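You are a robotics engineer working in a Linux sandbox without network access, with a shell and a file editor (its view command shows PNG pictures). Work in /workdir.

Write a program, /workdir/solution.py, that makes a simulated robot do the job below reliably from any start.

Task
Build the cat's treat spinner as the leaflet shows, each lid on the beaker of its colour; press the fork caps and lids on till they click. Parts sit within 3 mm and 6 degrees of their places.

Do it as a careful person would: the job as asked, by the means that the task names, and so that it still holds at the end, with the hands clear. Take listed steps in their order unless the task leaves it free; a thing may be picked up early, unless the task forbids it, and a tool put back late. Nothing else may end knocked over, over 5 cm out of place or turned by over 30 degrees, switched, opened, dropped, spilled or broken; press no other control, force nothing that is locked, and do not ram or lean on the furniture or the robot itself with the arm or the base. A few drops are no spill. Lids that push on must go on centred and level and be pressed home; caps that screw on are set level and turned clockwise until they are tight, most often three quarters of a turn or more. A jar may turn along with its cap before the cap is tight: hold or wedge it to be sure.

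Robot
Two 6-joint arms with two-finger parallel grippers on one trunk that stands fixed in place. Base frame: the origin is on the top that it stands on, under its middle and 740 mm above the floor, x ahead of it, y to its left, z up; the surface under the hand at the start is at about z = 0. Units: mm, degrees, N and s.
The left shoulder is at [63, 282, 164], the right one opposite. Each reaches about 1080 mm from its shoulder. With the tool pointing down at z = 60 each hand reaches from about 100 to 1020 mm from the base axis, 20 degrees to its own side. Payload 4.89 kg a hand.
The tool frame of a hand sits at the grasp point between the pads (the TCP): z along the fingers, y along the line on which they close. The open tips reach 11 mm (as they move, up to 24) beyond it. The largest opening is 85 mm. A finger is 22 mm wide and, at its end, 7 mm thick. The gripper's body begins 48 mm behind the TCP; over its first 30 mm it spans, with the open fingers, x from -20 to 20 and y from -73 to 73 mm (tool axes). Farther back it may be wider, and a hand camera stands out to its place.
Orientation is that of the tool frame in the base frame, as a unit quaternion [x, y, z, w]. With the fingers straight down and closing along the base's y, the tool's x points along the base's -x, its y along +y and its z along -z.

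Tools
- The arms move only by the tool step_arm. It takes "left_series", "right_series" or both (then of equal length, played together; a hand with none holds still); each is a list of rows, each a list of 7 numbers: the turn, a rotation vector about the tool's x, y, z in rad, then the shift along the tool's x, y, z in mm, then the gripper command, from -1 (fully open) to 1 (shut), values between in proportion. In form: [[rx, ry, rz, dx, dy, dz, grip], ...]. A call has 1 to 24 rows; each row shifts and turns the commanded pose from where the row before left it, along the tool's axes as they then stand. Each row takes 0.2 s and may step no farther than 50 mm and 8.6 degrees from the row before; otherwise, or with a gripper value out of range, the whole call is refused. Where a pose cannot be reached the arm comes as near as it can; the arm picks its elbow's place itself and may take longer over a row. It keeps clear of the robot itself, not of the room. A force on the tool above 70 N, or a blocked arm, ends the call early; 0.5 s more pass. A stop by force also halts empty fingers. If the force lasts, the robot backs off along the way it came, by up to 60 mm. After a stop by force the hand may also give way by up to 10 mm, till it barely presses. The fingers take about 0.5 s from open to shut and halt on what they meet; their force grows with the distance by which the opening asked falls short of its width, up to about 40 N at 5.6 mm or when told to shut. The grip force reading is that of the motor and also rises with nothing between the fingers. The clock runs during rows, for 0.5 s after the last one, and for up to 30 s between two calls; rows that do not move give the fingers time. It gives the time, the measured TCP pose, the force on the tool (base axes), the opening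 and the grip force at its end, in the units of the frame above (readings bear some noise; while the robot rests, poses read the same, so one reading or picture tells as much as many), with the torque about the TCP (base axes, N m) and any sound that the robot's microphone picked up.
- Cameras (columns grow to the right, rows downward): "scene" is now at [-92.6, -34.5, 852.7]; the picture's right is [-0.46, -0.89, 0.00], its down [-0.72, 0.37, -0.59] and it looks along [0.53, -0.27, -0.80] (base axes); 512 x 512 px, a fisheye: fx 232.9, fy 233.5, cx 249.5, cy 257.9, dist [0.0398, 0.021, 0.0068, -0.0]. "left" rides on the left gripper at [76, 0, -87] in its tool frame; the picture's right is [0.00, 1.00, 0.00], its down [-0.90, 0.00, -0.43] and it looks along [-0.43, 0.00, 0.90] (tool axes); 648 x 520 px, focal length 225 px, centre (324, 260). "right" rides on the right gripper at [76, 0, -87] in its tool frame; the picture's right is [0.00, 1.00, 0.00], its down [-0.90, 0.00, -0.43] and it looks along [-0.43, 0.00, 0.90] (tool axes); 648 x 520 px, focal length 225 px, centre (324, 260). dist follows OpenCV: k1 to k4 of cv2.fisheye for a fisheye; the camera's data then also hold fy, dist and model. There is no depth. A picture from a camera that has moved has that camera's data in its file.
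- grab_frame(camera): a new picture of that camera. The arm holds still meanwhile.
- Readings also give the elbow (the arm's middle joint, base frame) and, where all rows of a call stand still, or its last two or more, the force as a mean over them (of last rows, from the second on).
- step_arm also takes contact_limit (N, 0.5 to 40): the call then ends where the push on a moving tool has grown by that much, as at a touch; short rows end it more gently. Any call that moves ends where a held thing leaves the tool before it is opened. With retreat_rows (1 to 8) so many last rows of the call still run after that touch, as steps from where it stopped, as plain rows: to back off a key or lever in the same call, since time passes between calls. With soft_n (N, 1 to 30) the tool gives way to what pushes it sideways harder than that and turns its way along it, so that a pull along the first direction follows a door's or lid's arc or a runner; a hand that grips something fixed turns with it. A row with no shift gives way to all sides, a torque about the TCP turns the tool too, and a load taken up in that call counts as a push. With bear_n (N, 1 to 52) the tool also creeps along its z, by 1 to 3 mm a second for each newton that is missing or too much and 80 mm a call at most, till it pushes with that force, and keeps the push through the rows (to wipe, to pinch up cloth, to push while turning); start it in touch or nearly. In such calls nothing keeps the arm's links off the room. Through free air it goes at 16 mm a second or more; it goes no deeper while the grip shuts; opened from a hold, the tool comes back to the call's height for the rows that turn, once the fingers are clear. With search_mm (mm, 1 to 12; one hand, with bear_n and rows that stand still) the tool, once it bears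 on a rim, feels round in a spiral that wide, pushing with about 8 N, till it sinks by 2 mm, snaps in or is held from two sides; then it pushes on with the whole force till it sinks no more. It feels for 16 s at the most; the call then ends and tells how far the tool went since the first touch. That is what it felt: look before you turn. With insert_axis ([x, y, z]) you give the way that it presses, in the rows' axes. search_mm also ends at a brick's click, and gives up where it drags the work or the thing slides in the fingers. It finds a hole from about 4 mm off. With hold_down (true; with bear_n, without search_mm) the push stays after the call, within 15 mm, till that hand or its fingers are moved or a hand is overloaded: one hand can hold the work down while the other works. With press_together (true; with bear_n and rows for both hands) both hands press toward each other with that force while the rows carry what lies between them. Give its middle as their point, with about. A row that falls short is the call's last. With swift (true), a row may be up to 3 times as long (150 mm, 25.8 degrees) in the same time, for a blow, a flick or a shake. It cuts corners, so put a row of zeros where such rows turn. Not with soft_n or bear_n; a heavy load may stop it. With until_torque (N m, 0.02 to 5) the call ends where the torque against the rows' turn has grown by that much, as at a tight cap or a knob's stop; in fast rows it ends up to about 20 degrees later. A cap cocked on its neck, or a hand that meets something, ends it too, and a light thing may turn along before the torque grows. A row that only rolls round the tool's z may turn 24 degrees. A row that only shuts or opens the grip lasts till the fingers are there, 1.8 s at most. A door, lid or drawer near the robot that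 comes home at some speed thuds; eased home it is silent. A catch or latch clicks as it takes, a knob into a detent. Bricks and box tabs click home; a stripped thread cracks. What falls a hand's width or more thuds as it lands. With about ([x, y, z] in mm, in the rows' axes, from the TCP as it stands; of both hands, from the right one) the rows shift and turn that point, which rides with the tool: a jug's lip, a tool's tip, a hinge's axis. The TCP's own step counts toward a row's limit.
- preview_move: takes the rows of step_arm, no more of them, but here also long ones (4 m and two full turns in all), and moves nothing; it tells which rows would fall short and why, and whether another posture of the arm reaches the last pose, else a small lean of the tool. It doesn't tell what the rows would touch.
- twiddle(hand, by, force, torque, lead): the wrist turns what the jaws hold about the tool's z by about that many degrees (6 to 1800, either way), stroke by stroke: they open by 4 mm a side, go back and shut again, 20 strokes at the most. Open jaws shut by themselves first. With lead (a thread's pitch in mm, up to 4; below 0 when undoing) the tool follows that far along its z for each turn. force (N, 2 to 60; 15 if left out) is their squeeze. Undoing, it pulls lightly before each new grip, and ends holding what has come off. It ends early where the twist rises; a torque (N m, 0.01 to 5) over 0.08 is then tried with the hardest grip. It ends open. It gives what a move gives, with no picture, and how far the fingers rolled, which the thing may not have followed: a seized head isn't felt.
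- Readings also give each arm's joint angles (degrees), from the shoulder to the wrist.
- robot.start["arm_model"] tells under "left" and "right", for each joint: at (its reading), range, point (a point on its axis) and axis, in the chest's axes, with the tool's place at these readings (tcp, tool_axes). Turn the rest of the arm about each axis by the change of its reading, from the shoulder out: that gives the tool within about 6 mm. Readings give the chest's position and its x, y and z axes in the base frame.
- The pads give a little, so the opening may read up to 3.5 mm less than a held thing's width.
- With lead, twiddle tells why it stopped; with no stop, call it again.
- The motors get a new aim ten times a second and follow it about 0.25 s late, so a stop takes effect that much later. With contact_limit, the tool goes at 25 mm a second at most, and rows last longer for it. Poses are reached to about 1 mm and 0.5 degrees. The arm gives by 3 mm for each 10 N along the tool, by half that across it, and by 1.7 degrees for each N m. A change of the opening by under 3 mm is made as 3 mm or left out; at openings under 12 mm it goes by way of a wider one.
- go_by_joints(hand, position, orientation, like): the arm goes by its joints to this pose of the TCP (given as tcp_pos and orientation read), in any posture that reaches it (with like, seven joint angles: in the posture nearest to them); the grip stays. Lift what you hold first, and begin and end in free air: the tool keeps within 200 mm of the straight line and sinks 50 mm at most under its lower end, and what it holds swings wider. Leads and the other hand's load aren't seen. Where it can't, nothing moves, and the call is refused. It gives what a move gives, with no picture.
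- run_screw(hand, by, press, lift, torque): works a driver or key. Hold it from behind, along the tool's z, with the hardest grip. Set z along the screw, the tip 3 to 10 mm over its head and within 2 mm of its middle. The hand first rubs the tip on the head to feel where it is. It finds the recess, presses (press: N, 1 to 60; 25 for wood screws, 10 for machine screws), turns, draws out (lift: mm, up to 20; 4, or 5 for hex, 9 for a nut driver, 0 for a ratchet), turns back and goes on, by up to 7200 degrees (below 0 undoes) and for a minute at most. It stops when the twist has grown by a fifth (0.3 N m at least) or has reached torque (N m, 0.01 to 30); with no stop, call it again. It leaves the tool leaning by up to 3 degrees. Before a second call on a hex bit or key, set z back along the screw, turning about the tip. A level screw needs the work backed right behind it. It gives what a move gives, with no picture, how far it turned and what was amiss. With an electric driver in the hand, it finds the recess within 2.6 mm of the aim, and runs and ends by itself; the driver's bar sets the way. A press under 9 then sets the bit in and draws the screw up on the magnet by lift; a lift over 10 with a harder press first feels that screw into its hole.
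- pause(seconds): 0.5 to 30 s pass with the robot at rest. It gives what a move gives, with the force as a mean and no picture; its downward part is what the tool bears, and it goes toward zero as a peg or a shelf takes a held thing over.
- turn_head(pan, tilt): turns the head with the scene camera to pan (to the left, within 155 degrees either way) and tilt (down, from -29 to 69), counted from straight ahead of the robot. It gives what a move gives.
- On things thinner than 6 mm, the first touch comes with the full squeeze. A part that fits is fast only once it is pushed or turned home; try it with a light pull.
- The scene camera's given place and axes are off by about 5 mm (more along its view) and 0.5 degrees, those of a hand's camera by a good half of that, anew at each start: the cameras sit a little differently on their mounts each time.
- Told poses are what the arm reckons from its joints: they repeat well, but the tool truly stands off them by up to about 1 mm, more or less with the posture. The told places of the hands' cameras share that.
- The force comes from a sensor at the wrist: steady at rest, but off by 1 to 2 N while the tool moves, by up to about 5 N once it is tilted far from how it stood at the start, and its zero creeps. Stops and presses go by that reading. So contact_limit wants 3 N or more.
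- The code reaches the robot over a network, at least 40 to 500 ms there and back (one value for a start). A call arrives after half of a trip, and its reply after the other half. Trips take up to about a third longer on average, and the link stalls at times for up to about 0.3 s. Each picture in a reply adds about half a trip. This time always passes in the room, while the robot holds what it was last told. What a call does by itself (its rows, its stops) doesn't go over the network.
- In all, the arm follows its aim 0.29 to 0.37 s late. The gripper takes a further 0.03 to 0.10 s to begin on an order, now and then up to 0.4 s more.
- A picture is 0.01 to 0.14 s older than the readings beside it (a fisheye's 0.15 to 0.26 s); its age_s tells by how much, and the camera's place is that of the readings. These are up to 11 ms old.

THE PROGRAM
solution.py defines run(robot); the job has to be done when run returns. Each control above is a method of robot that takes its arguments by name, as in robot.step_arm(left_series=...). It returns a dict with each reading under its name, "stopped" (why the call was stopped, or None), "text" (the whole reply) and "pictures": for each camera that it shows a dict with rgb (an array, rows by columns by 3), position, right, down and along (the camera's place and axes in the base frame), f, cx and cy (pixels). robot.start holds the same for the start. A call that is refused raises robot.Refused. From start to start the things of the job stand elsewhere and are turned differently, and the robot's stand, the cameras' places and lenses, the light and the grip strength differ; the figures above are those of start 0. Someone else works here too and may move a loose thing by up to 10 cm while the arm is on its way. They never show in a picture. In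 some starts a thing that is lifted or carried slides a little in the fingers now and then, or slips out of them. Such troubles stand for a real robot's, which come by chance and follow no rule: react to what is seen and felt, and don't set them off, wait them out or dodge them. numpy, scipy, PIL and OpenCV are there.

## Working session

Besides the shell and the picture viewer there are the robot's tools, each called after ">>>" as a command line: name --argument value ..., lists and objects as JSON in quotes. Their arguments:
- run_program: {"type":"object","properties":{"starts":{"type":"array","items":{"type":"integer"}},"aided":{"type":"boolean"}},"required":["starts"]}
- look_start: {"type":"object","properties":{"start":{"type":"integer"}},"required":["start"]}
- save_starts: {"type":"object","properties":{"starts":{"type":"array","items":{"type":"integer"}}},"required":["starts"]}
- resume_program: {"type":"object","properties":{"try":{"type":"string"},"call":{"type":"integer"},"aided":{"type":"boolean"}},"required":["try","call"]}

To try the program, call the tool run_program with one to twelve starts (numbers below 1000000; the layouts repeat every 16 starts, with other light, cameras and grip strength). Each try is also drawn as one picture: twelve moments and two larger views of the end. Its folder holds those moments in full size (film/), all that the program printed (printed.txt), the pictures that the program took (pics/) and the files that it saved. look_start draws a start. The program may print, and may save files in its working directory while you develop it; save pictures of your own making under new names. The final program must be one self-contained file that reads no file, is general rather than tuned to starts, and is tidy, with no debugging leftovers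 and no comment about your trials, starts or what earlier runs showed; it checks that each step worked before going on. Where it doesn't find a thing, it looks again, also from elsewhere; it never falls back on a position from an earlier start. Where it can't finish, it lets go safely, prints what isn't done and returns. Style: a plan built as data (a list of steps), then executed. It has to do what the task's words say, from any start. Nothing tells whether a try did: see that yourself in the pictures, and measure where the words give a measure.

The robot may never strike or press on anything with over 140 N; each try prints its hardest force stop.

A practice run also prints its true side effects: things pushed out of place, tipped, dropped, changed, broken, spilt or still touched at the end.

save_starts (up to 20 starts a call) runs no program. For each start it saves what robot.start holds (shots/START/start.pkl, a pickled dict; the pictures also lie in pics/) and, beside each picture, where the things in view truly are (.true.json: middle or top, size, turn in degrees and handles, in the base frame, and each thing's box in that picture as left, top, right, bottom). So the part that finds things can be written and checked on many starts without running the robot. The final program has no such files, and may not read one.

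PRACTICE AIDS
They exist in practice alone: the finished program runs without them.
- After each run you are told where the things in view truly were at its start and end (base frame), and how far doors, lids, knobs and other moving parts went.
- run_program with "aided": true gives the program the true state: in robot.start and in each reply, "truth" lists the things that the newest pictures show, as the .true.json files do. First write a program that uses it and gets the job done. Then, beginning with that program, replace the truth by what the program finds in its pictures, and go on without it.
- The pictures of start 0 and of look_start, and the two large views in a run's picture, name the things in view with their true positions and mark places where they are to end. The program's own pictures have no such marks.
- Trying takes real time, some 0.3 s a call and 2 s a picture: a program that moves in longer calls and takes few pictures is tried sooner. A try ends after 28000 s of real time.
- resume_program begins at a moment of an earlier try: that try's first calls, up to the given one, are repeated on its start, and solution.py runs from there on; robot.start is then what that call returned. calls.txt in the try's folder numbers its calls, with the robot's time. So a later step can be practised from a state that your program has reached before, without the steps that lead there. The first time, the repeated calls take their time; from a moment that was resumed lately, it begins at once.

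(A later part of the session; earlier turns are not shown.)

```bash
ls /tmp/bash_jobs.1000/e868859f87cd; cat /tmp/a.txt; echo; cat /tmp/b.txt; ps aux | grep t_world | head; cd /workdir; wc -l dev/src/*
```

```text
pid
rc
stderr
stdout
waiter
0 774.0 642.0 149s bba:0.6/0(0.98) lle:LOST(0.00) ttr:1.7/-1(0.87) rli:0.3/0(0.91) yli:0.1/0(0.85) bli:0.7/0(0.90) rbe:LOST(0.00) ybe:0.5/-58(0.51) bbe:0.4/0(0.61) uup:0.7/0(0.83) uup:0.6/0(0.82) uup:0.6/0(0.79) uup:LOST(0.00) cca:0.9/-1(0.85) cca:1.2/0(0.81) cca:1.3/0(0.68) cca:0.6/1(0.59)
1 774.0 646.0 84s bba:1.5/0(0.97) lle:LOST(0.00) ttr:2.6/0(0.84) rli:0.6/0(0.93) yli:1.6/0(0.85) bli:1.0/0(0.85) rbe:0.6/0(0.77) ybe:LOST(0.00) bbe:1.3/0(0.67) uup:0.6/0(0.79) uup:0.9/0/T79:80(0.84) uup:1.1/0(0.83) uup:1.7/0/T90:90(0.70) cca:1.3/1(0.91) cca:1.0/1(0.90) cca:1.5/-1(0.86) cca:1.4/0(0.81)
2 778.0 646.0 76s bba:0.7/0(0.98) lle:LOST(0.00) ttr:1.7/0(0.89) rli:0.7/0(0.78) yli:0.3/0(0.87) bli:0.4/0(0.93) rbe:0.8/-1(0.83) ybe:0.6/-36(0.54) bbe:0.8/0(0.75) uup:0.5/-1(0.89) uup:0.9/0(0.70) uup:0.9/0(0.65) uup:LOST(0.00) cca:0.6/-1(0.86) cca:0.7/0(0.82) cca:0.8/0(0.81) cca:1.2/-24/T80:0(0.71)
3 782.0 654.0 143s bba:0.8/0(0.97) lle:LOST(0.00) ttr:1.7/1(0.91) rli:1.6/0(0.83) yli:1.3/0(0.82) bli:1.7/0(0.69) rbe:0.9/-50(0.60) ybe:LOST(0.00) bbe:LOST(0.00) uup:0.8/1(0.75) uup:1.7/-1(0.60) uup:1.2/0(0.50) uup:LOST(0.00) cca:1.3/1(0.90) cca:1.7/1(0.90) cca:2.3/1(0.87) cca:1.4/0(0.85)
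4 774.0 742.0 101s bba:1.0/0(0.97) lle:LOST(0.00) ttr:1.3/-1(0.86) rli:0.3/0(0.91) yli:0.3/0(0.93) bli:0.6/0(0.89) rbe:0.8/-1(0.70) ybe:0.3/-1(0.63) bbe:0.5/-33(0.51) uup:1.3/-1(0.78) uup:1.7/0(0.75) uup:0.7/0(0.71) uup:1.5/-1(0.74) cca:1.1/0(0.90) cca:1.3/-1(0.76) cca:1.3/1(0.71) cca:1.3/0(0.65)
5 770.0 746.0 110s bba:1.1/0(0.96) lle:LOST(0.00) ttr:2.2/0(0.72) rli:0.3/0(0.86) yli:0.1/0(0.81) bli:0.7/0(0.85) rbe:0.6/0(0.65) ybe:LOST(0.00) bbe:LOST(0.00) uup:1.0/1(0.73) uup:1.2/-2(0.66) uup:LOST(0.00) uup:LOST(0.00) cca:0.8/1(0.90) cca:1.1/0(0.84) cca:1.2/-2(0.83) cca:1.6/-1(0.83)

6 778.0 642.0 115s bba:1.1/1(0.96) lle:LOST(0.00) ttr:2.3/0(0.80) rli:1.8/0(0.88) yli:1.2/0(0.83) bli:1.2/0(0.77) rbe:1.2/0(0.73) ybe:1.3/-50(0.50) bbe:1.6/-47(0.49) uup:1.2/0(0.85) uup:0.6/-1(0.84) uup:1.3/-1(0.70) uup:LOST(0.00) cca:0.8/0(0.85) cca:0.6/0(0.83) cca:1.0/1(0.82) cca:0.6/0(0.83)
7 778.0 602.0 129s bba:0.8/0(0.99) lle:LOST(0.00) ttr:1.3/0(0.85) rli:0.7/0(0.88) yli:0.6/0(0.80) bli:0.7/0(0.95) rbe:0.7/-50(0.58) ybe:0.3/0(0.63) bbe:1.2/0(0.72) uup:0.7/1(0.71) uup:1.2/0(0.60) uup:1.4/0(0.57) uup:LOST(0.00) cca:0.6/0(0.83) cca:1.0/0(0.80) cca:1.2/0(0.75) cca:0.9/0(0.65)
8 782.0 550.0 99s bba:1.3/0(0.96) lle:LOST(0.00) ttr:1.9/-1(0.89) rli:0.5/0(0.84) yli:1.4/0(0.83) bli:2.3/0(0.86) rbe:1.6/-38(0.64) ybe:0.8/-46(0.50) bbe:1.8/1(0.75) uup:1.6/0(0.87) uup:1.8/1(0.65) uup:LOST(0.00) uup:LOST(0.00) cca:1.3/0(0.93) cca:1.6/0(0.91) cca:2.0/0(0.90) cca:1.7/0(0.83)
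9 778.0 594.0 89s bba:0.6/0(0.96) lle:LOST(0.00) ttr:2.0/0(0.90) rli:0.7/0(0.87) yli:0.4/0(0.89) bli:1.0/0(0.85) rbe:0.5/0(0.77) ybe:0.9/0(0.73) bbe:0.7/0(0.67) uup:1.1/0(0.87) uup:1.1/0(0.78) uup:0.7/83/T8:0(0.47) uup:LOST(0.00) cca:0.7/0(0.96) cca:1.1/0(0.86) cca:0.9/-1(0.80) cca:0.8/0(0.75)
13 778.0 750.0 95s bba:0.7/0(0.95) lle:LOST(0.00) ttr:2.1/-1(0.91) rli:0.5/0(0.89) yli:0.4/0(0.74) bli:0.8/0(0.84) rbe:0.6/0(0.75) ybe:LOST(0.00) bbe:LOST(0.00) uup:1.1/-2(0.81) uup:1.3/1(0.79) uup:59.7/-3/T89:0(0.56) uup:15.2/16/T174:0(0.48) cca:1.0/-1(0.91) cca:1.6/0(0.90) cca:1.3/0(0.86) cca:1.0/-1(0.85)
15 630.0 486.0 82s bba:1.3/-1(0.95) lle:LOST(0.00) ttr:1.9/0(0.91) rli:1.6/0(0.51) yli:2.5/0/T7:0(0.84) bli:13.4/0/T105:0(0.69) rbe:2.2/0(0.69) ybe:1.6/-1(0.67) bbe:LOST(0.00) uup:1.3/-1(0.74) uup:1.4/0(0.64) uup:394.3/-72/T4:0(0.58) uup:387.7/-33/T2:0(0.67) cca:1.1/0(0.91) cca:2.2/-1(0.89) cca:1.4/1(0.87) cca:1.1/0(0.79)
agent     3169  0.0  0.0   4320  2648 ?        S    22:08   0:00 grep t_world
   18 dev/src/00_head.py
   90 dev/src/10_geometry.py
  209 dev/src/20_arm.py
  177 dev/src/30_shapes.py
  112 dev/src/40_view.py
  127 dev/src/42_fit.py
   50 dev/src/44_find.py
  178 dev/src/46_world.py
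   62 dev/src/50_rig.py
 1023 total
```

```bash
cd /workdir; cat dev/src/00_head.py dev/src/10_geometry.py dev/src/20_arm.py
```

```text
"""Build the cat's treat spinner: trough, uprights, beakers, fork caps and lids go onto its base.

Lengths are in mm, angles in degrees, and poses are 4 x 4 matrices in the robot's base frame.
"""
import itertools
from collections import namedtuple

import cv2
import numpy as np
from scipy.ndimage import map_coordinates
from scipy.spatial.transform import Rotation

HANDS = ("left", "right")
OTHER = {"left": "right", "right": "left"}


class Trouble(Exception):
    """A step did not go as planned."""
# ---------------------------------------------------------------- geometry

UP = np.array([0.0, 0.0, 1.0])


def frame(rotation, position):
    pose = np.eye(4)
    pose[:3, :3], pose[:3, 3] = rotation, position
    return pose


def shift(x=0.0, y=0.0, z=0.0):
    return frame(np.eye(3), (x, y, z))


def turn(axis, degrees):
    return frame(Rotation.from_euler(axis, degrees, degrees=True).as_matrix(), 0.0)


def flat(x, y, yaw, z=0.0):
    return shift(x, y, z) @ turn("z", yaw)


def twist(vector):
    """The pose given by a shift and a rotation vector in degrees."""
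    return frame(Rotation.from_rotvec(np.radians(vector[3:6])).as_matrix(), vector[:3])


def untwist(pose):
    return np.r_[pose[:3, 3], Rotation.from_matrix(pose[:3, :3]).as_rotvec(degrees=True)]


def inverse(pose):
    return frame(pose[:3, :3].T, -pose[:3, :3].T @ pose[:3, 3])


def apply(pose, points):
    """Points through one pose, or through each of a stack of poses."""
    points = np.asarray(points, float)
    moved = points @ np.swapaxes(pose[..., :3, :3], -1, -2)
    return moved + (pose[..., None, :3, 3] if points.ndim > 1 else pose[..., :3, 3])


def blend(first, last, share):
    """The pose that lies this share of the way from one pose to another."""
    return first @ twist(share * untwist(inverse(first) @ last))


def yaw_of(pose):
    return np.degrees(np.arctan2(pose[1, 0], pose[0, 0]))


def angle_between(a, b):
    return np.degrees(np.arccos(np.clip(unit(a) @ unit(b), -1, 1)))


def unit(vectors):
    return vectors / np.maximum(np.linalg.norm(vectors, axis=-1, keepdims=True), 1e-9)


def dot(a, b):
    return (a * b).sum(-1)


DOWN = turn("y", 180)


def tool_pose(x, y, z, yaw=0.0, pitch=0.0):
    """Fingers down; the camera trails along the yaw, and the pitch swings the tips forward."""
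    return flat(x, y, yaw, z) @ turn("y", -pitch) @ DOWN


Block = namedtuple("Block", "pose half rounding")


def block_distance(points, block):
    """Signed distance to a box whose upright edges are rounded."""
    local = np.abs((points - block.pose[:3, 3]) @ block.pose[:3, :3]) - block.half
    side = local[..., :2] + block.rounding
    across = (np.linalg.norm(np.maximum(side, 0), axis=-1) + np.minimum(side.max(-1), 0)
              - block.rounding)
    along = local[..., 2]
    outside = np.hypot(np.maximum(across, 0), np.maximum(along, 0))
    return outside + np.minimum(np.maximum(across, along), 0)


def segment_distance(points, start, end):
    span = end - start
    share = np.clip(dot(points - start, span) / np.maximum(dot(span, span), 1e-9), 0, 1)
    return np.linalg.norm(points - start - share[..., None] * span, axis=-1)
# ---------------------------------------------------------------- the robot's shape

MIRROR = {"left": np.array([1.0, -1.0, 1.0]), "right": np.ones(3)}
SHOULDER = np.array([60.0, -420.0, 164.0])
UPPER_ARM, FOREARM, WRIST_SIDEWAYS, WRIST_FORWARD, WRIST_TO_TCP = 425.0, 392.0, 134.0, 100.0, 242.0
JOINT_LOW = np.radians([-150, -88, 14, -60, 20, -168])
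JOINT_HIGH = np.radians([150, 100, 160, 265, 160, 168])
LINK_RADIUS = dict(foot=75, column=60, housing=60, upper=50, elbow=55, forearm=38,
                   wrist1=40, wrist2=40, wrist3=40)
LINK_BALLS = dict(housing=5, upper=9, elbow=4, forearm=10, wrist1=4, wrist2=4, wrist3=3)
# The room that the robot keeps between an arm's hand or wrist and the links nearer its foot.
HAND_MARGIN = dict(foot=22, column=26, housing=28, upper=18, forearm=12)
WRIST_MARGIN = dict(column=42, housing=44, upper=42)
ARM_MARGIN, TABLE_MARGIN, OWN_ROOM = 38, 1.5, 3
MAST = [(np.array([10.0, 0, 0]), np.array([-208.0, 0, 860]), 44.0),
        (np.array([-12.0, 0, 0]), np.array([-12.0, 0, 65]), 58.0)]
FULL_OPENING = 85.0
PAD_HALF = 11.0


def tip_reach(opening):
    """How far the finger tips stand beyond the TCP."""
    return np.sqrt(57.0 ** 2 - (opening / 2 - 6.0) ** 2) - 33.0


def hand_balls(opening):
    """The gripper and its camera as rows of x, y, z and radius in the tool frame."""
    tip, half = tip_reach(opening), opening / 2
    balls = [(0, 0, z, 42) for z in (-100, -125, -150)] + [(78, 0, -95, 25), (50, 0, -112, 25)]
    balls += [(0, y, -68, 22) for y in (-52, -26, 0, 26, 52)]
    for side in (-1, 1):
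        balls += [(x, side * (half + 3.5), tip - 3.5, 3.5) for x in (-8, 0, 8)]
        balls += [(x, side * (half + 5), tip - 13, 5.5) for x in (-6, 6)]
        balls += [(x, side * (half + 9), tip - 26, 9) for x in (-4, 4)]
        balls += [(x, side * (half + 13), tip - 46, 14) for x in (-5, 5)]
        balls += [(0, side * 36, -90, 27)]
    return np.array(balls, float)


def joints_for(hand, poses):
    """The elbow-up joint angles (rad) for a stack of tool poses; NaN where there are none."""
    poses, mirror = np.asarray(poses), MIRROR[hand]
    x, z = poses[:, :3, 0] * mirror, poses[:, :3, 2] * mirror
    wrist = poses[:, :3, 3] * mirror - SHOULDER - WRIST_TO_TCP * z
    with np.errstate(invalid="ignore"):
        pan = (np.arctan2(wrist[:, 1], wrist[:, 0])
               - np.arcsin(WRIST_SIDEWAYS / np.hypot(wrist[:, 0], wrist[:, 1])))
        ahead = np.c_[np.cos(pan), np.sin(pan), 0 * pan]
        inward = np.cross(UP, ahead)
        axis = unit(np.cross(z, inward))
        joint = wrist - WRIST_FORWARD * axis
        out, high = dot(joint, ahead), joint[:, 2]
        elbow = np.arccos((out ** 2 + high ** 2 - UPPER_ARM ** 2 - FOREARM ** 2)
                          / (2 * UPPER_ARM * FOREARM))
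        lift = np.arctan2(out, high) - np.arctan2(FOREARM * np.sin(elbow),
                                                  UPPER_ARM + FOREARM * np.cos(elbow))
        nod = lift + elbow - np.arctan2(-axis[:, 2], dot(axis, ahead))
        swing = np.arccos(dot(z, inward))
        roll = np.arctan2(dot(np.cross(-axis, x), z), dot(-axis, x))
    return np.c_[pan, lift, elbow, nod, swing, roll]


def skeleton(hand, joints):
    """For a stack of joint angles: the tool poses, and the two ends of each link."""
    pan, lift, elbow, nod, swing, roll = np.asarray(joints).T[..., None]
    ahead = np.c_[np.cos(pan), np.sin(pan), 0 * pan]
    inward, up = np.cross(UP, ahead), UP + 0 * pan
    bend = UPPER_ARM * (np.sin(lift) * ahead + np.cos(lift) * up)
    end = bend + FOREARM * (np.sin(lift + elbow) * ahead + np.cos(lift + elbow) * up)
    axis = np.cos(lift + elbow - nod) * ahead - np.sin(lift + elbow - nod) * up
    z = np.cos(swing) * inward + np.sin(swing) * np.cross(inward, axis)
    x = -np.cos(roll) * axis - np.sin(roll) * np.cross(z, axis)
    side = end + WRIST_SIDEWAYS * inward
    wrist = side + WRIST_FORWARD * axis
    links = dict(foot=(-164 * up, -130 * up), column=(-100 * up, 20 * up),
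                 housing=(38 * inward, 158 * inward), upper=(138 * inward, 138 * inward + bend),
                 elbow=(bend + 27 * inward, bend + 147 * inward),
                 forearm=(bend + 7 * inward, end + 7 * inward), wrist1=(end - 6 * inward, side),
                 wrist2=(side - 10 * axis, wrist + 10 * axis), wrist3=(wrist - 20 * z, wrist + 60 * z))
    mirror = MIRROR[hand]
    poses = np.tile(np.eye(4), (len(pan), 1, 1))
    poses[:, :3, 0], poses[:, :3, 2] = x * mirror, z * mirror
    poses[:, :3, 1] = np.cross(z * mirror, x * mirror)
    poses[:, :3, 3] = (wrist + WRIST_TO_TCP * z + SHOULDER) * mirror
    return poses, {name: [(p + SHOULDER) * mirror for p in ends] for name, ends in links.items()}


def link_balls(links, names):
    """Centres and radii of balls that fill the named links."""
    centres = [links[n][0] + share * (links[n][1] - links[n][0])
               for n in names for share in np.linspace(0, 1, LINK_BALLS[n])]
    radii = [LINK_RADIUS[n] for n in names for _ in range(LINK_BALLS[n])]
    return np.stack(centres, 1), np.array(radii, float)


def arm_capsules(hand, pose, opening):
    """One arm with its hand, as (start, end, radius) capsules."""
    links = skeleton(hand, joints_for(hand, [pose]))[1]
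    capsules = [(a[0], b[0], LINK_RADIUS[name]) for name, (a, b) in links.items()]
    half = opening / 2 + 10
    parts = [((0, 0, -150), (0, 0, -100), 42), ((0, -52, -68), (0, 52, -68), 24),
             ((50, 0, -112), (78, 0, -95), 25)]
    parts += [((0, y, -45), (0, y, 10), 16) for y in (-half, half)]
    return capsules + [(apply(pose, a), apply(pose, b), radius) for a, b, radius in parts]


class Space:
    """What one arm has to keep clear of, given its opening and the load in its fingers."""

    def __init__(self, hand, opening, blocks, capsules, load=None):
        self.hand, self.blocks, self.capsules = hand, blocks, capsules
        self.balls = hand_balls(opening)
        self.load = np.zeros((0, 4)) if load is None else load

    def clearance(self, joints):
        """For each posture: the room left to the robot itself, to the things, and to the table."""
        joints = np.atleast_2d(joints)
        allowed = ((joints > JOINT_LOW) & (joints < JOINT_HIGH)).all(1)
        own, things, table = np.full((3, len(joints)), -99.0)
        if not allowed.any():
            return own, things, table
        poses, links = skeleton(self.hand, joints[allowed])
        carried = np.vstack([self.balls, self.load])
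        tool = apply(poses, carried[:, :3]), carried[:, 3]
        wrist = link_balls(links, ("wrist1", "wrist2", "wrist3"))
        arm = link_balls(links, ("housing", "upper", "elbow", "forearm"))
        centres = np.concatenate([tool[0], wrist[0], arm[0]], 1)
        radii = np.concatenate([tool[1], wrist[1], arm[1]])
        gaps = [segment_distance(centres, a, b) - radii - r for a, b, r in self.capsules]
        for (points, sizes), margins in ((tool, HAND_MARGIN), (wrist, WRIST_MARGIN)):
            gaps += [segment_distance(points, links[n][0][:, None], links[n][1][:, None])
                     - sizes - LINK_RADIUS[n] - margin for n, margin in margins.items()]
        own[allowed] = np.concatenate(gaps, 1).min(1)
        things[allowed] = np.min([(block_distance(centres, b) - radii).min(1) for b in self.blocks], 0)
        table[allowed] = (centres[..., 2] - radii).min(1)
        return own, things, table

    def room(self, poses):
        """For each tool pose, the least room left; negative where it cannot be taken."""
        own, things, table = self.clearance(joints_for(self.hand, poses))
        return np.where(table > TABLE_MARGIN, np.minimum(own + OWN_ROOM, things), -99.0) - np.where(own < 0, 99, 0)

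    def lowest(self, pose):
        """The height of the lowest point of the hand and its load."""
        carried = np.vstack([self.balls, self.load])
        return (apply(pose, carried[:, :3])[:, 2] - carried[:, 3]).min()

    def route(self, first, last, margin=18.0):
        """Tool poses along a clear way between two poses, straight in the joints; or None."""
        start, goal = joints_for(self.hand, [first, last])
        own, things = self._gaps([start, goal])
        if min(own[1], things[1]) < 0:
            return None
        least = min(own[0] - 1, 0)
        margins = np.minimum(things - 1, margin)

        def line(a, b):
            count = int(np.ceil(np.abs((b - a) * [4, 4, 3, 2, 2, 1]).max() / 0.1)) + 1
            return np.linspace(a, b, count + 1)

        def clear(a, b):
            joints = line(a, b)
            tcp = skeleton(self.hand, joints)[0][:, :3, 3]
            away = [np.linalg.norm(tcp - end[:3, 3], axis=1) for end in (first, last)]
            wanted = np.minimum(margin, np.minimum(margins[0] + 0.1 * away[0],
                                                   margins[1] + 0.1 * away[1]))
            gaps = self._gaps(joints)
            return (gaps[0] >= least).all() and (gaps[1] >= wanted).all()

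        stops = self._stops(first, last, start, goal, margin)
        for way in self._ways(start, goal, stops, clear):
            joints = np.vstack([line(a, b)[1:] for a, b in zip(way, way[1:])])
            return list(skeleton(self.hand, joints)[0][:-1]) + [last]
        return None

    def _gaps(self, joints):
        own, things, table = self.clearance(joints)
        return own, np.minimum(things, table)

    def _stops(self, first, last, start, goal, margin):
        """Clear postures through which a way may lead, the shortest detours first."""
        rng = np.random.default_rng(0)
        poses = [shift(z=rise) @ end for end in (first, last) for rise in (30, 70, 120, 180)]
        for _ in range(160):
            place = first[:3, 3] + rng.random() * (last - first)[:3, 3] + rng.normal(0, 120, 3)
            poses.append(tool_pose(place[0], place[1], rng.uniform(260, 450)))
        stops = joints_for(self.hand, poses)
        stops[8:, 5] = start[5] + rng.uniform(-0.1, 1.1, len(stops) - 8) * (goal[5] - start[5])
        own, things = self._gaps(stops)
        stops = stops[(own > 0) & (things > margin)]
        weights = np.array([4, 4, 3, 2, 2, 1])
        detour = sum(np.linalg.norm((stops - end) * weights, axis=1) for end in (start, goal))
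        return stops[np.argsort(detour)][:50]

    @staticmethod
    def _ways(start, goal, stops, clear):
        """Clear ways through no, one or two stops."""
        if clear(start, goal):
            yield [start, goal]
        after_start, before_goal = [], []
        for stop in stops:
            leaves, arrives = clear(start, stop), clear(stop, goal)
            if leaves and arrives:
                yield [start, stop, goal]
            after_start += [stop] * int(leaves)
            before_goal += [stop] * int(arrives)
        for a, b in itertools.product(after_start[:12], before_goal[:12]):
            if clear(a, b):
                yield [start, a, b, goal]
```

```bash
cd /workdir; cat dev/src/30_shapes.py dev/src/40_view.py
```

```text
# ---------------------------------------------------------------- the things and their shapes

COLOURS = ("red", "yellow", "blue")
SOCKETS_X, SOCKETS_Y, RECESS_Y = 86.1 * np.array([-1.5, -0.5, 0.5, 1.5]), 30.0, -46.0
BASE_TOP, PIN_HEIGHT = 27.0, 56.0
ALL_FACES, MOST_FACES = ("side", "top", "bottom"), 34


def oblong(length, width, x=0.0, y=0.0):
    return np.array([(-1, -1), (1, -1), (1, 1), (-1, 1)]) * (length / 2, width / 2) + (x, y)


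def circle(radius, corners=24):
    angles = np.arange(corners) * 2 * np.pi / corners
    return radius * np.c_[np.cos(angles), np.sin(angles)]


class Prism:
    """A convex outline drawn up along z, with a paint on some of its faces.

    Its edges are rows of a point, the edge's direction and, for both faces that meet there, the
    normal (zero if unpainted) and the way into the face. A clockwise outline makes a hole.
    """

    def __init__(self, outline, low, high, paint, faces=ALL_FACES, pose=np.eye(4)):
        here = np.c_[outline, np.zeros(len(outline))]
        spans = np.roll(here, -1, 0) - here
        along = unit(spans)
        out = np.cross(along, UP)
        side, top, bottom = (float(face in faces) for face in ALL_FACES)
        rows = []
        for i, corner in enumerate(here):
            rows += self._edge(corner + high * UP, spans[i], side * out[i], top * UP, -UP, -out[i])
            rows += self._edge(corner + low * UP, spans[i], side * out[i], -bottom * UP, UP, -out[i])
            rows += self._edge(corner + low * UP, (high - low) * UP, side * out[i],
                               side * out[i - 1], along[i], -along[i - 1])
        rotation, origin = pose[:3, :3], pose[:3, 3]
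        self.paint, self.edges = paint, np.array(rows) @ rotation.T
        self.edges[:, 0] += origin
        self.corners = apply(pose, np.vstack([here + low * UP, here + high * UP]))
        normals = np.vstack([out, UP, -UP]) @ rotation.T
        offsets = np.r_[dot(out, here), high, -low] + normals @ origin
        self.planes = np.resize(np.c_[normals, offsets], (MOST_FACES, 4))

    @staticmethod
    def _edge(start, span, *faces):
        length = np.linalg.norm(span)
        count = int(np.clip(length / 3 if length < 40 else length / 12, 1, 16))
        return [(start + span * (k + 1) / (count + 1), span / length, *faces) for k in range(count)]


class Shape:
    """What a kind of thing looks like, the room it takes up, and the ways in which it can rest."""

    def __init__(self, prisms, blocks, rests, yaw_step):
        self.prisms, self.blocks, self.rests, self.yaw_step = prisms, blocks, rests, yaw_step
        self.edges = np.vstack([p.edges for p in prisms])
        self.edge_paints = np.concatenate([[p.paint] * len(p.edges) for p in prisms])
        self.planes = np.array([p.planes for p in prisms])
        self.paints = np.array([p.paint for p in prisms])
        self.corners = np.vstack([p.corners for p in prisms])
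        self.middle = (self.corners.min(0) + self.corners.max(0)) / 2
        self.radius = np.linalg.norm(self.corners - self.middle, axis=1).max()

    def probes(self, count=56):
        """Points within the shape, which show its paints, and points round it, which do not: a
        list of (paint, points, weight)."""
        rng = np.random.default_rng(0)
        solids = [p for p in self.prisms if p.paint != "white"]
        sizes = np.array([np.ptp(p.corners, axis=0).sum() for p in solids])
        groups = []
        for prism, share in zip(solids, sizes / sizes.sum()):
            mix = rng.dirichlet(np.full(len(prism.corners), 2 / len(prism.corners)), int(share * count) + 1)
            groups.append((prism.paint, mix @ prism.corners, share))
        points = rng.uniform(self.corners.min(0) - 12, self.corners.max(0) + 12, (2000, 3))
        gap = np.min([block_distance(points, block) for block in self.blocks], axis=0)
        return groups + [(solids[0].paint, points[(gap > 4) & (gap < 12)][:count], -1.0)]

    def outline(self, count=60):
        """Some points that span the shape."""
        points = np.vstack([self.corners, self.edges[:, 0]])
        chosen = [0]
        gaps = np.full(len(points), np.inf)
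        while len(chosen) < count:
            gaps = np.minimum(gaps, np.linalg.norm(points - points[chosen[-1]], axis=1))
            chosen.append(gaps.argmax())
        return points[chosen]

    def hits(self, eye, rays):
        """At which multiple of its length each ray enters each prism; infinite where it misses."""
        speed = np.einsum("pk,sfk->psf", rays, self.planes[..., :3])
        times = (self.planes[..., 3] - self.planes[..., :3] @ eye) / np.where(speed, speed, 1e-12)
        enters = np.where(speed < 0, times, -np.inf).max(2)
        leaves = np.where(speed >= 0, times, np.inf).min(2)
        return np.where((enters < leaves) & (leaves > 0), enters, np.inf)

    def resting(self, rotation, x=0.0, y=0.0, support=0.0):
        """The pose with this rotation that has the middle over x, y and stands on the support."""
        place = np.array([x, y, 0]) - rotation[:3, :3] @ self.middle
        place[2] = support - (self.corners @ rotation[2, :3]).min()
        return frame(rotation[:3, :3], place)


def slab(length, width, low, high, rounding=0.0):
    return Block(shift(z=(low + high) / 2), np.array([length, width, high - low]) / 2, rounding)


def beaker_shape(colour):
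    axle = shift(z=PIN_HEIGHT) @ turn("y", 90)
    prisms = [Prism(circle(25), 0, 79, "bare", ("side", "bottom")),
              Prism(circle(25, 32), 79, 80, "white", ("top",)),
              Prism(circle(22, 32)[::-1], 79, 80, "white", ("top",)),
              Prism(circle(25.6), 48, 64, colour, ("side",))]
    for end in (axle, turn("z", 180) @ axle):
        prisms += [Prism(circle(6.5, 12), 25, 33, colour, pose=end),
                   Prism(circle(4, 12), 33, 41, colour, pose=end)]
    blocks = [slab(50, 50, 0, 80, 25), slab(83, 12, PIN_HEIGHT - 6, PIN_HEIGHT + 6)]
    lying = [turn("x", 90) @ turn("z", roll) for roll in (-28, 0, 28)]
    return Shape(prisms, blocks, [np.eye(4)] + lying + [turn("x", 180)], 10)


def plain_shape(outline, height, paint, yaw_step, rounding=0.0):
    rests = [np.eye(4), turn("x", 90), turn("y", 90)]
    blocks = [slab(*np.ptp(outline, axis=0), 0, height, rounding)]
    return Shape([Prism(outline, 0, height, paint)], blocks, rests, yaw_step)


def upright_shape():
    prisms = [Prism(oblong(18, 30), 0, 95, "light")]
    prisms += [Prism(oblong(18, 10.4, 0, y), 95, 113, "light") for y in (-9.8, 9.8)]
    prisms += [Prism(oblong(18, 9.2, -104)[::-1], 8, 9, "white", ("top",), turn("z", yaw) @ turn("y", 90))
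               for yaw in (0, 180)]
    rests = [np.eye(4), turn("x", 90), turn("y", 90), turn("x", 180)]
    return Shape(prisms, [slab(18, 30, 0, 113)], rests, 12)


def base_shape():
    outlines = [oblong(320, 170), oblong(202, 52, 0, RECESS_Y)[::-1]]
    outlines += [oblong(18.5, 30.4, x, SOCKETS_Y)[::-1] for x in SOCKETS_X]
    prisms = [Prism(outline, 0, BASE_TOP, "bright", ("top",)) for outline in outlines]
    return Shape(prisms, [slab(320, 170, 0, BASE_TOP)], [np.eye(4)], 3)


def leaflet_shape():
    sheet = shift(y=-96.5) @ turn("x", -26.8)
    blocks = [Block(sheet @ shift(0, 30, 148.5), np.array([210, 30, 148.5]), 0.0),
              Block(shift(0, 55, 100), np.array([210, 45, 100]), 0.0), slab(420, 193, 0, 6)]
    prisms = [Prism(oblong(420, 3, 0, 1.5), 0, 297, "bare", pose=sheet),
              Prism(oblong(420, 193), 0, 2, "bare")]
    return Shape(prisms, blocks, [np.eye(4)], 3)


class Thing:
    """Something on the table. Its pose is None while it is not found; its seat is its pose on
    the base once it is built in."""

    def __init__(self, kind, shape, colour=None):
        self.kind, self.shape, self.colour = kind, shape, colour
        self.name = f"{colour} {kind}" if colour else kind
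        self.pose = self.seat = None

    @property
    def middle(self):
        return apply(self.pose, self.shape.middle)

    def blocks(self):
        return [Block(self.pose @ b.pose, b.half, b.rounding) for b in self.shape.blocks]


def make_things():
    upright, cap = upright_shape(), plain_shape(oblong(24, 36.8), 17, "dark", 15)
    things = [Thing("base", base_shape()), Thing("leaflet", leaflet_shape()),
              Thing("trough", plain_shape(oblong(200, 50), 22, "teal", 5))]
    things += [Thing("lid", plain_shape(circle(28.4, 32), 16, colour, 30, 28.4), colour)
               for colour in COLOURS]
    things += [Thing("beaker", beaker_shape(colour), colour) for colour in COLOURS]
    return things + [Thing("upright", upright) for _ in range(4)] + [Thing("cap", cap) for _ in range(4)]
# ---------------------------------------------------------------- pictures

CAMERA_MOUNT = twist(np.array([76.35, 0.0, -86.6, -19.99, -19.99, 88.36]))
GRIPPER_ROW, MASK_STEP = 420, 4


def ramp(values, zero, one):
    return np.clip((values - zero) / (one - zero), 0, 1)


def wood_nearby(colours, wood):
    """The colour of the wood round each pixel, as a smooth map."""
    def spread(image):
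        small = cv2.resize(image.astype(np.float32), None, fx=0.125, fy=0.125,
                           interpolation=cv2.INTER_AREA)
        return cv2.resize(cv2.GaussianBlur(small, (0, 0), 3), wood.shape[::-1])

    usual = np.median(colours[wood], axis=0)
    return (spread(colours * wood[..., None]) + 0.05 * usual) / (spread(wood) + 0.05)[..., None]


def paint_maps(rgb, clear):
    """How much each pixel looks like each paint, judged against the wood of the table."""
    logs = np.log(cv2.GaussianBlur(rgb.astype(np.float32), (0, 0), 0.7) + 8)
    colours = np.dstack([logs[..., 0] - logs[..., 1], logs[..., 2] - logs[..., 1], logs.mean(2)])
    warm, cool, level = colours.transpose(2, 0, 1)
    wood = clear & (warm > 0.08) & (warm < 0.5) & (cool < -0.1) & (cool > -1.1) & (level > 3.6)
    wood = wood if wood.sum() > 500 else clear
    warm, cool, level = (colours - np.median(colours[wood], axis=0)).transpose(2, 0, 1)
    wood = wood & (np.abs(cool - 0.3 * level + 0.17) < 0.29) & (np.abs(warm - 0.06) < 0.13)
    warm, cool, level = (colours - wood_nearby(colours, wood if wood.any() else clear)).transpose(2, 0, 1)
    pale = cool - 0.3 * np.maximum(level, -1.2)
    maps = dict(red=ramp(warm, 0.25, 0.55), blue=ramp(cool, 0.5, 0.7) * ramp(warm, -0.25, -0.45),
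                teal=ramp(warm, -0.28, -0.48) * ramp(cool, 0.7, 0.55),
                yellow=ramp(pale, -0.22, -0.55) * ramp(warm, 0.12, 0.05))
    coloured = np.maximum.reduce(list(maps.values()))
    other = ramp(np.maximum(pale, -1.5 * warm), 0.06, 0.17)
    dark = ramp(cool - 0.5 * level, 0.3, 0.46) * ramp(level, 0.35, 0.15)
    maps.update(bare=np.maximum(coloured, other), light=other * (1 - coloured) * (1 - dark),
                dark=other * (1 - coloured) * dark, bright=level / 0.45)
    tint = np.dstack([warm + 0.17, 0 * warm, cool - 0.32])
    maps["white"] = (level + tint.min(2) - tint.mean(2)) / 0.3
    around = cv2.morphologyEx(np.ascontiguousarray(level), cv2.MORPH_CLOSE, np.ones((25, 25)))
    maps["hole"] = ramp(around - level, 0.35, 0.9) * ramp(cool, 0.25, 0.12) * (1 - coloured)
    return {name: values.astype(np.float32) for name, values in maps.items()}


class View:
    """A picture from a hand's camera; mounts holds how far each camera is off its told place."""

    def __init__(self, picture, hand, mounts, opening, capsules):
        axes = np.c_[picture["right"], picture["down"], picture["along"]]
        self.told = frame(Rotation.from_matrix(axes).as_matrix(), picture["position"])
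        self.tool = self.told @ inverse(CAMERA_MOUNT)
        self.hand, self.mounts, self.rgb = hand, mounts, picture["rgb"]
        self.focal, self.centre = picture["f"], np.array([picture["cx"], picture["cy"]]) - 0.5
        self.clear = self._clear_of_robot(opening, capsules)
        self.paint = paint_maps(self.rgb, self.clear > 0)
        self.tones = cv2.GaussianBlur(self.rgb.astype(np.float32), (0, 0), 0.6)

    @property
    def pose(self):
        return self.told @ self.mounts[self.hand]

    def project(self, points):
        local = apply(inverse(self.pose), points)
        return self.centre + self.focal * local[..., :2] / np.maximum(local[..., 2:], 1.0)

    def sees(self, pixels):
        """Whether these pixels lie in the picture and show no part of the robot."""
        return sample(self.clear, pixels, cv2.INTER_NEAREST) > 0

    def _clear_of_robot(self, opening, capsules):
        height, width = self.rgb.shape[:2]
        pixels = np.dstack(np.meshgrid(np.arange(0, width, MASK_STEP), np.arange(0, height, MASK_STEP)))
        slopes = (pixels + (MASK_STEP - 1) / 2 - self.centre) / self.focal
        rays = unit(np.dstack([slopes, np.ones(pixels.shape[:2])])).astype(np.float32)
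        balls = [(centre, radius + 8) for start, end, radius in capsules for centre in
                 np.linspace(start, end, int(2 * np.linalg.norm(end - start) / radius) + 2)]
        centres = apply(inverse(self.pose), [centre for centre, _ in balls])
        tangents = dot(centres, centres) - np.array([radius for _, radius in balls]) ** 2
        near = tangents > 0
        hidden = (rays @ centres[near].T.astype(np.float32) > np.sqrt(tangents[near])).any(2)
        clear = cv2.resize((~hidden).view(np.uint8), (width, height), interpolation=cv2.INTER_NEAREST)
        half, tip = opening / 2, tip_reach(opening)
        pad = [(x, y, z) for x in (-12, 12) for y in (half - 0.5, half + 8) for z in (tip + 1, tip - 38)]
        links = [(x, y, z) for x, sides, z in ((14, (half - 2, half + 24), tip - 40),
                                               (20, (12, 46 + half / 1.5), -62))
                 for x in (-x, x) for y in sides]
        for corners, side in itertools.product((pad, links), (-1, 1)):
            self._blank(clear, apply(self.tool, np.multiply(corners, (1, side, 1))))
        clear[GRIPPER_ROW:] = clear[:4] = clear[:, :4] = clear[:, -4:] = 0
        return clear

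    def _blank(self, mask, corners):
        pixels = np.clip(self.project(corners), -2e4, 2e4).round().astype(np.int32)
        cv2.fillConvexPoly(mask, cv2.convexHull(pixels), 0)

    def clear_of(self, things):
        """The pixels that show neither the robot nor these things."""
        clear = self.clear.copy()
        for thing in things:
            for prism in thing.shape.prisms:
                self._blank(clear, apply(thing.pose, prism.corners))
        return cv2.erode(clear, np.ones((5, 5)))


def sample(image, pixels, method=cv2.INTER_LINEAR):
    """The image's values at rows of pixel places."""
    places = np.clip(pixels, -1e4, 1e4).astype(np.float32).reshape(len(pixels), -1, 2)
    values = cv2.remap(image, places, None, method)
    return values.reshape(pixels.shape[:-1] + image.shape[2:])
```

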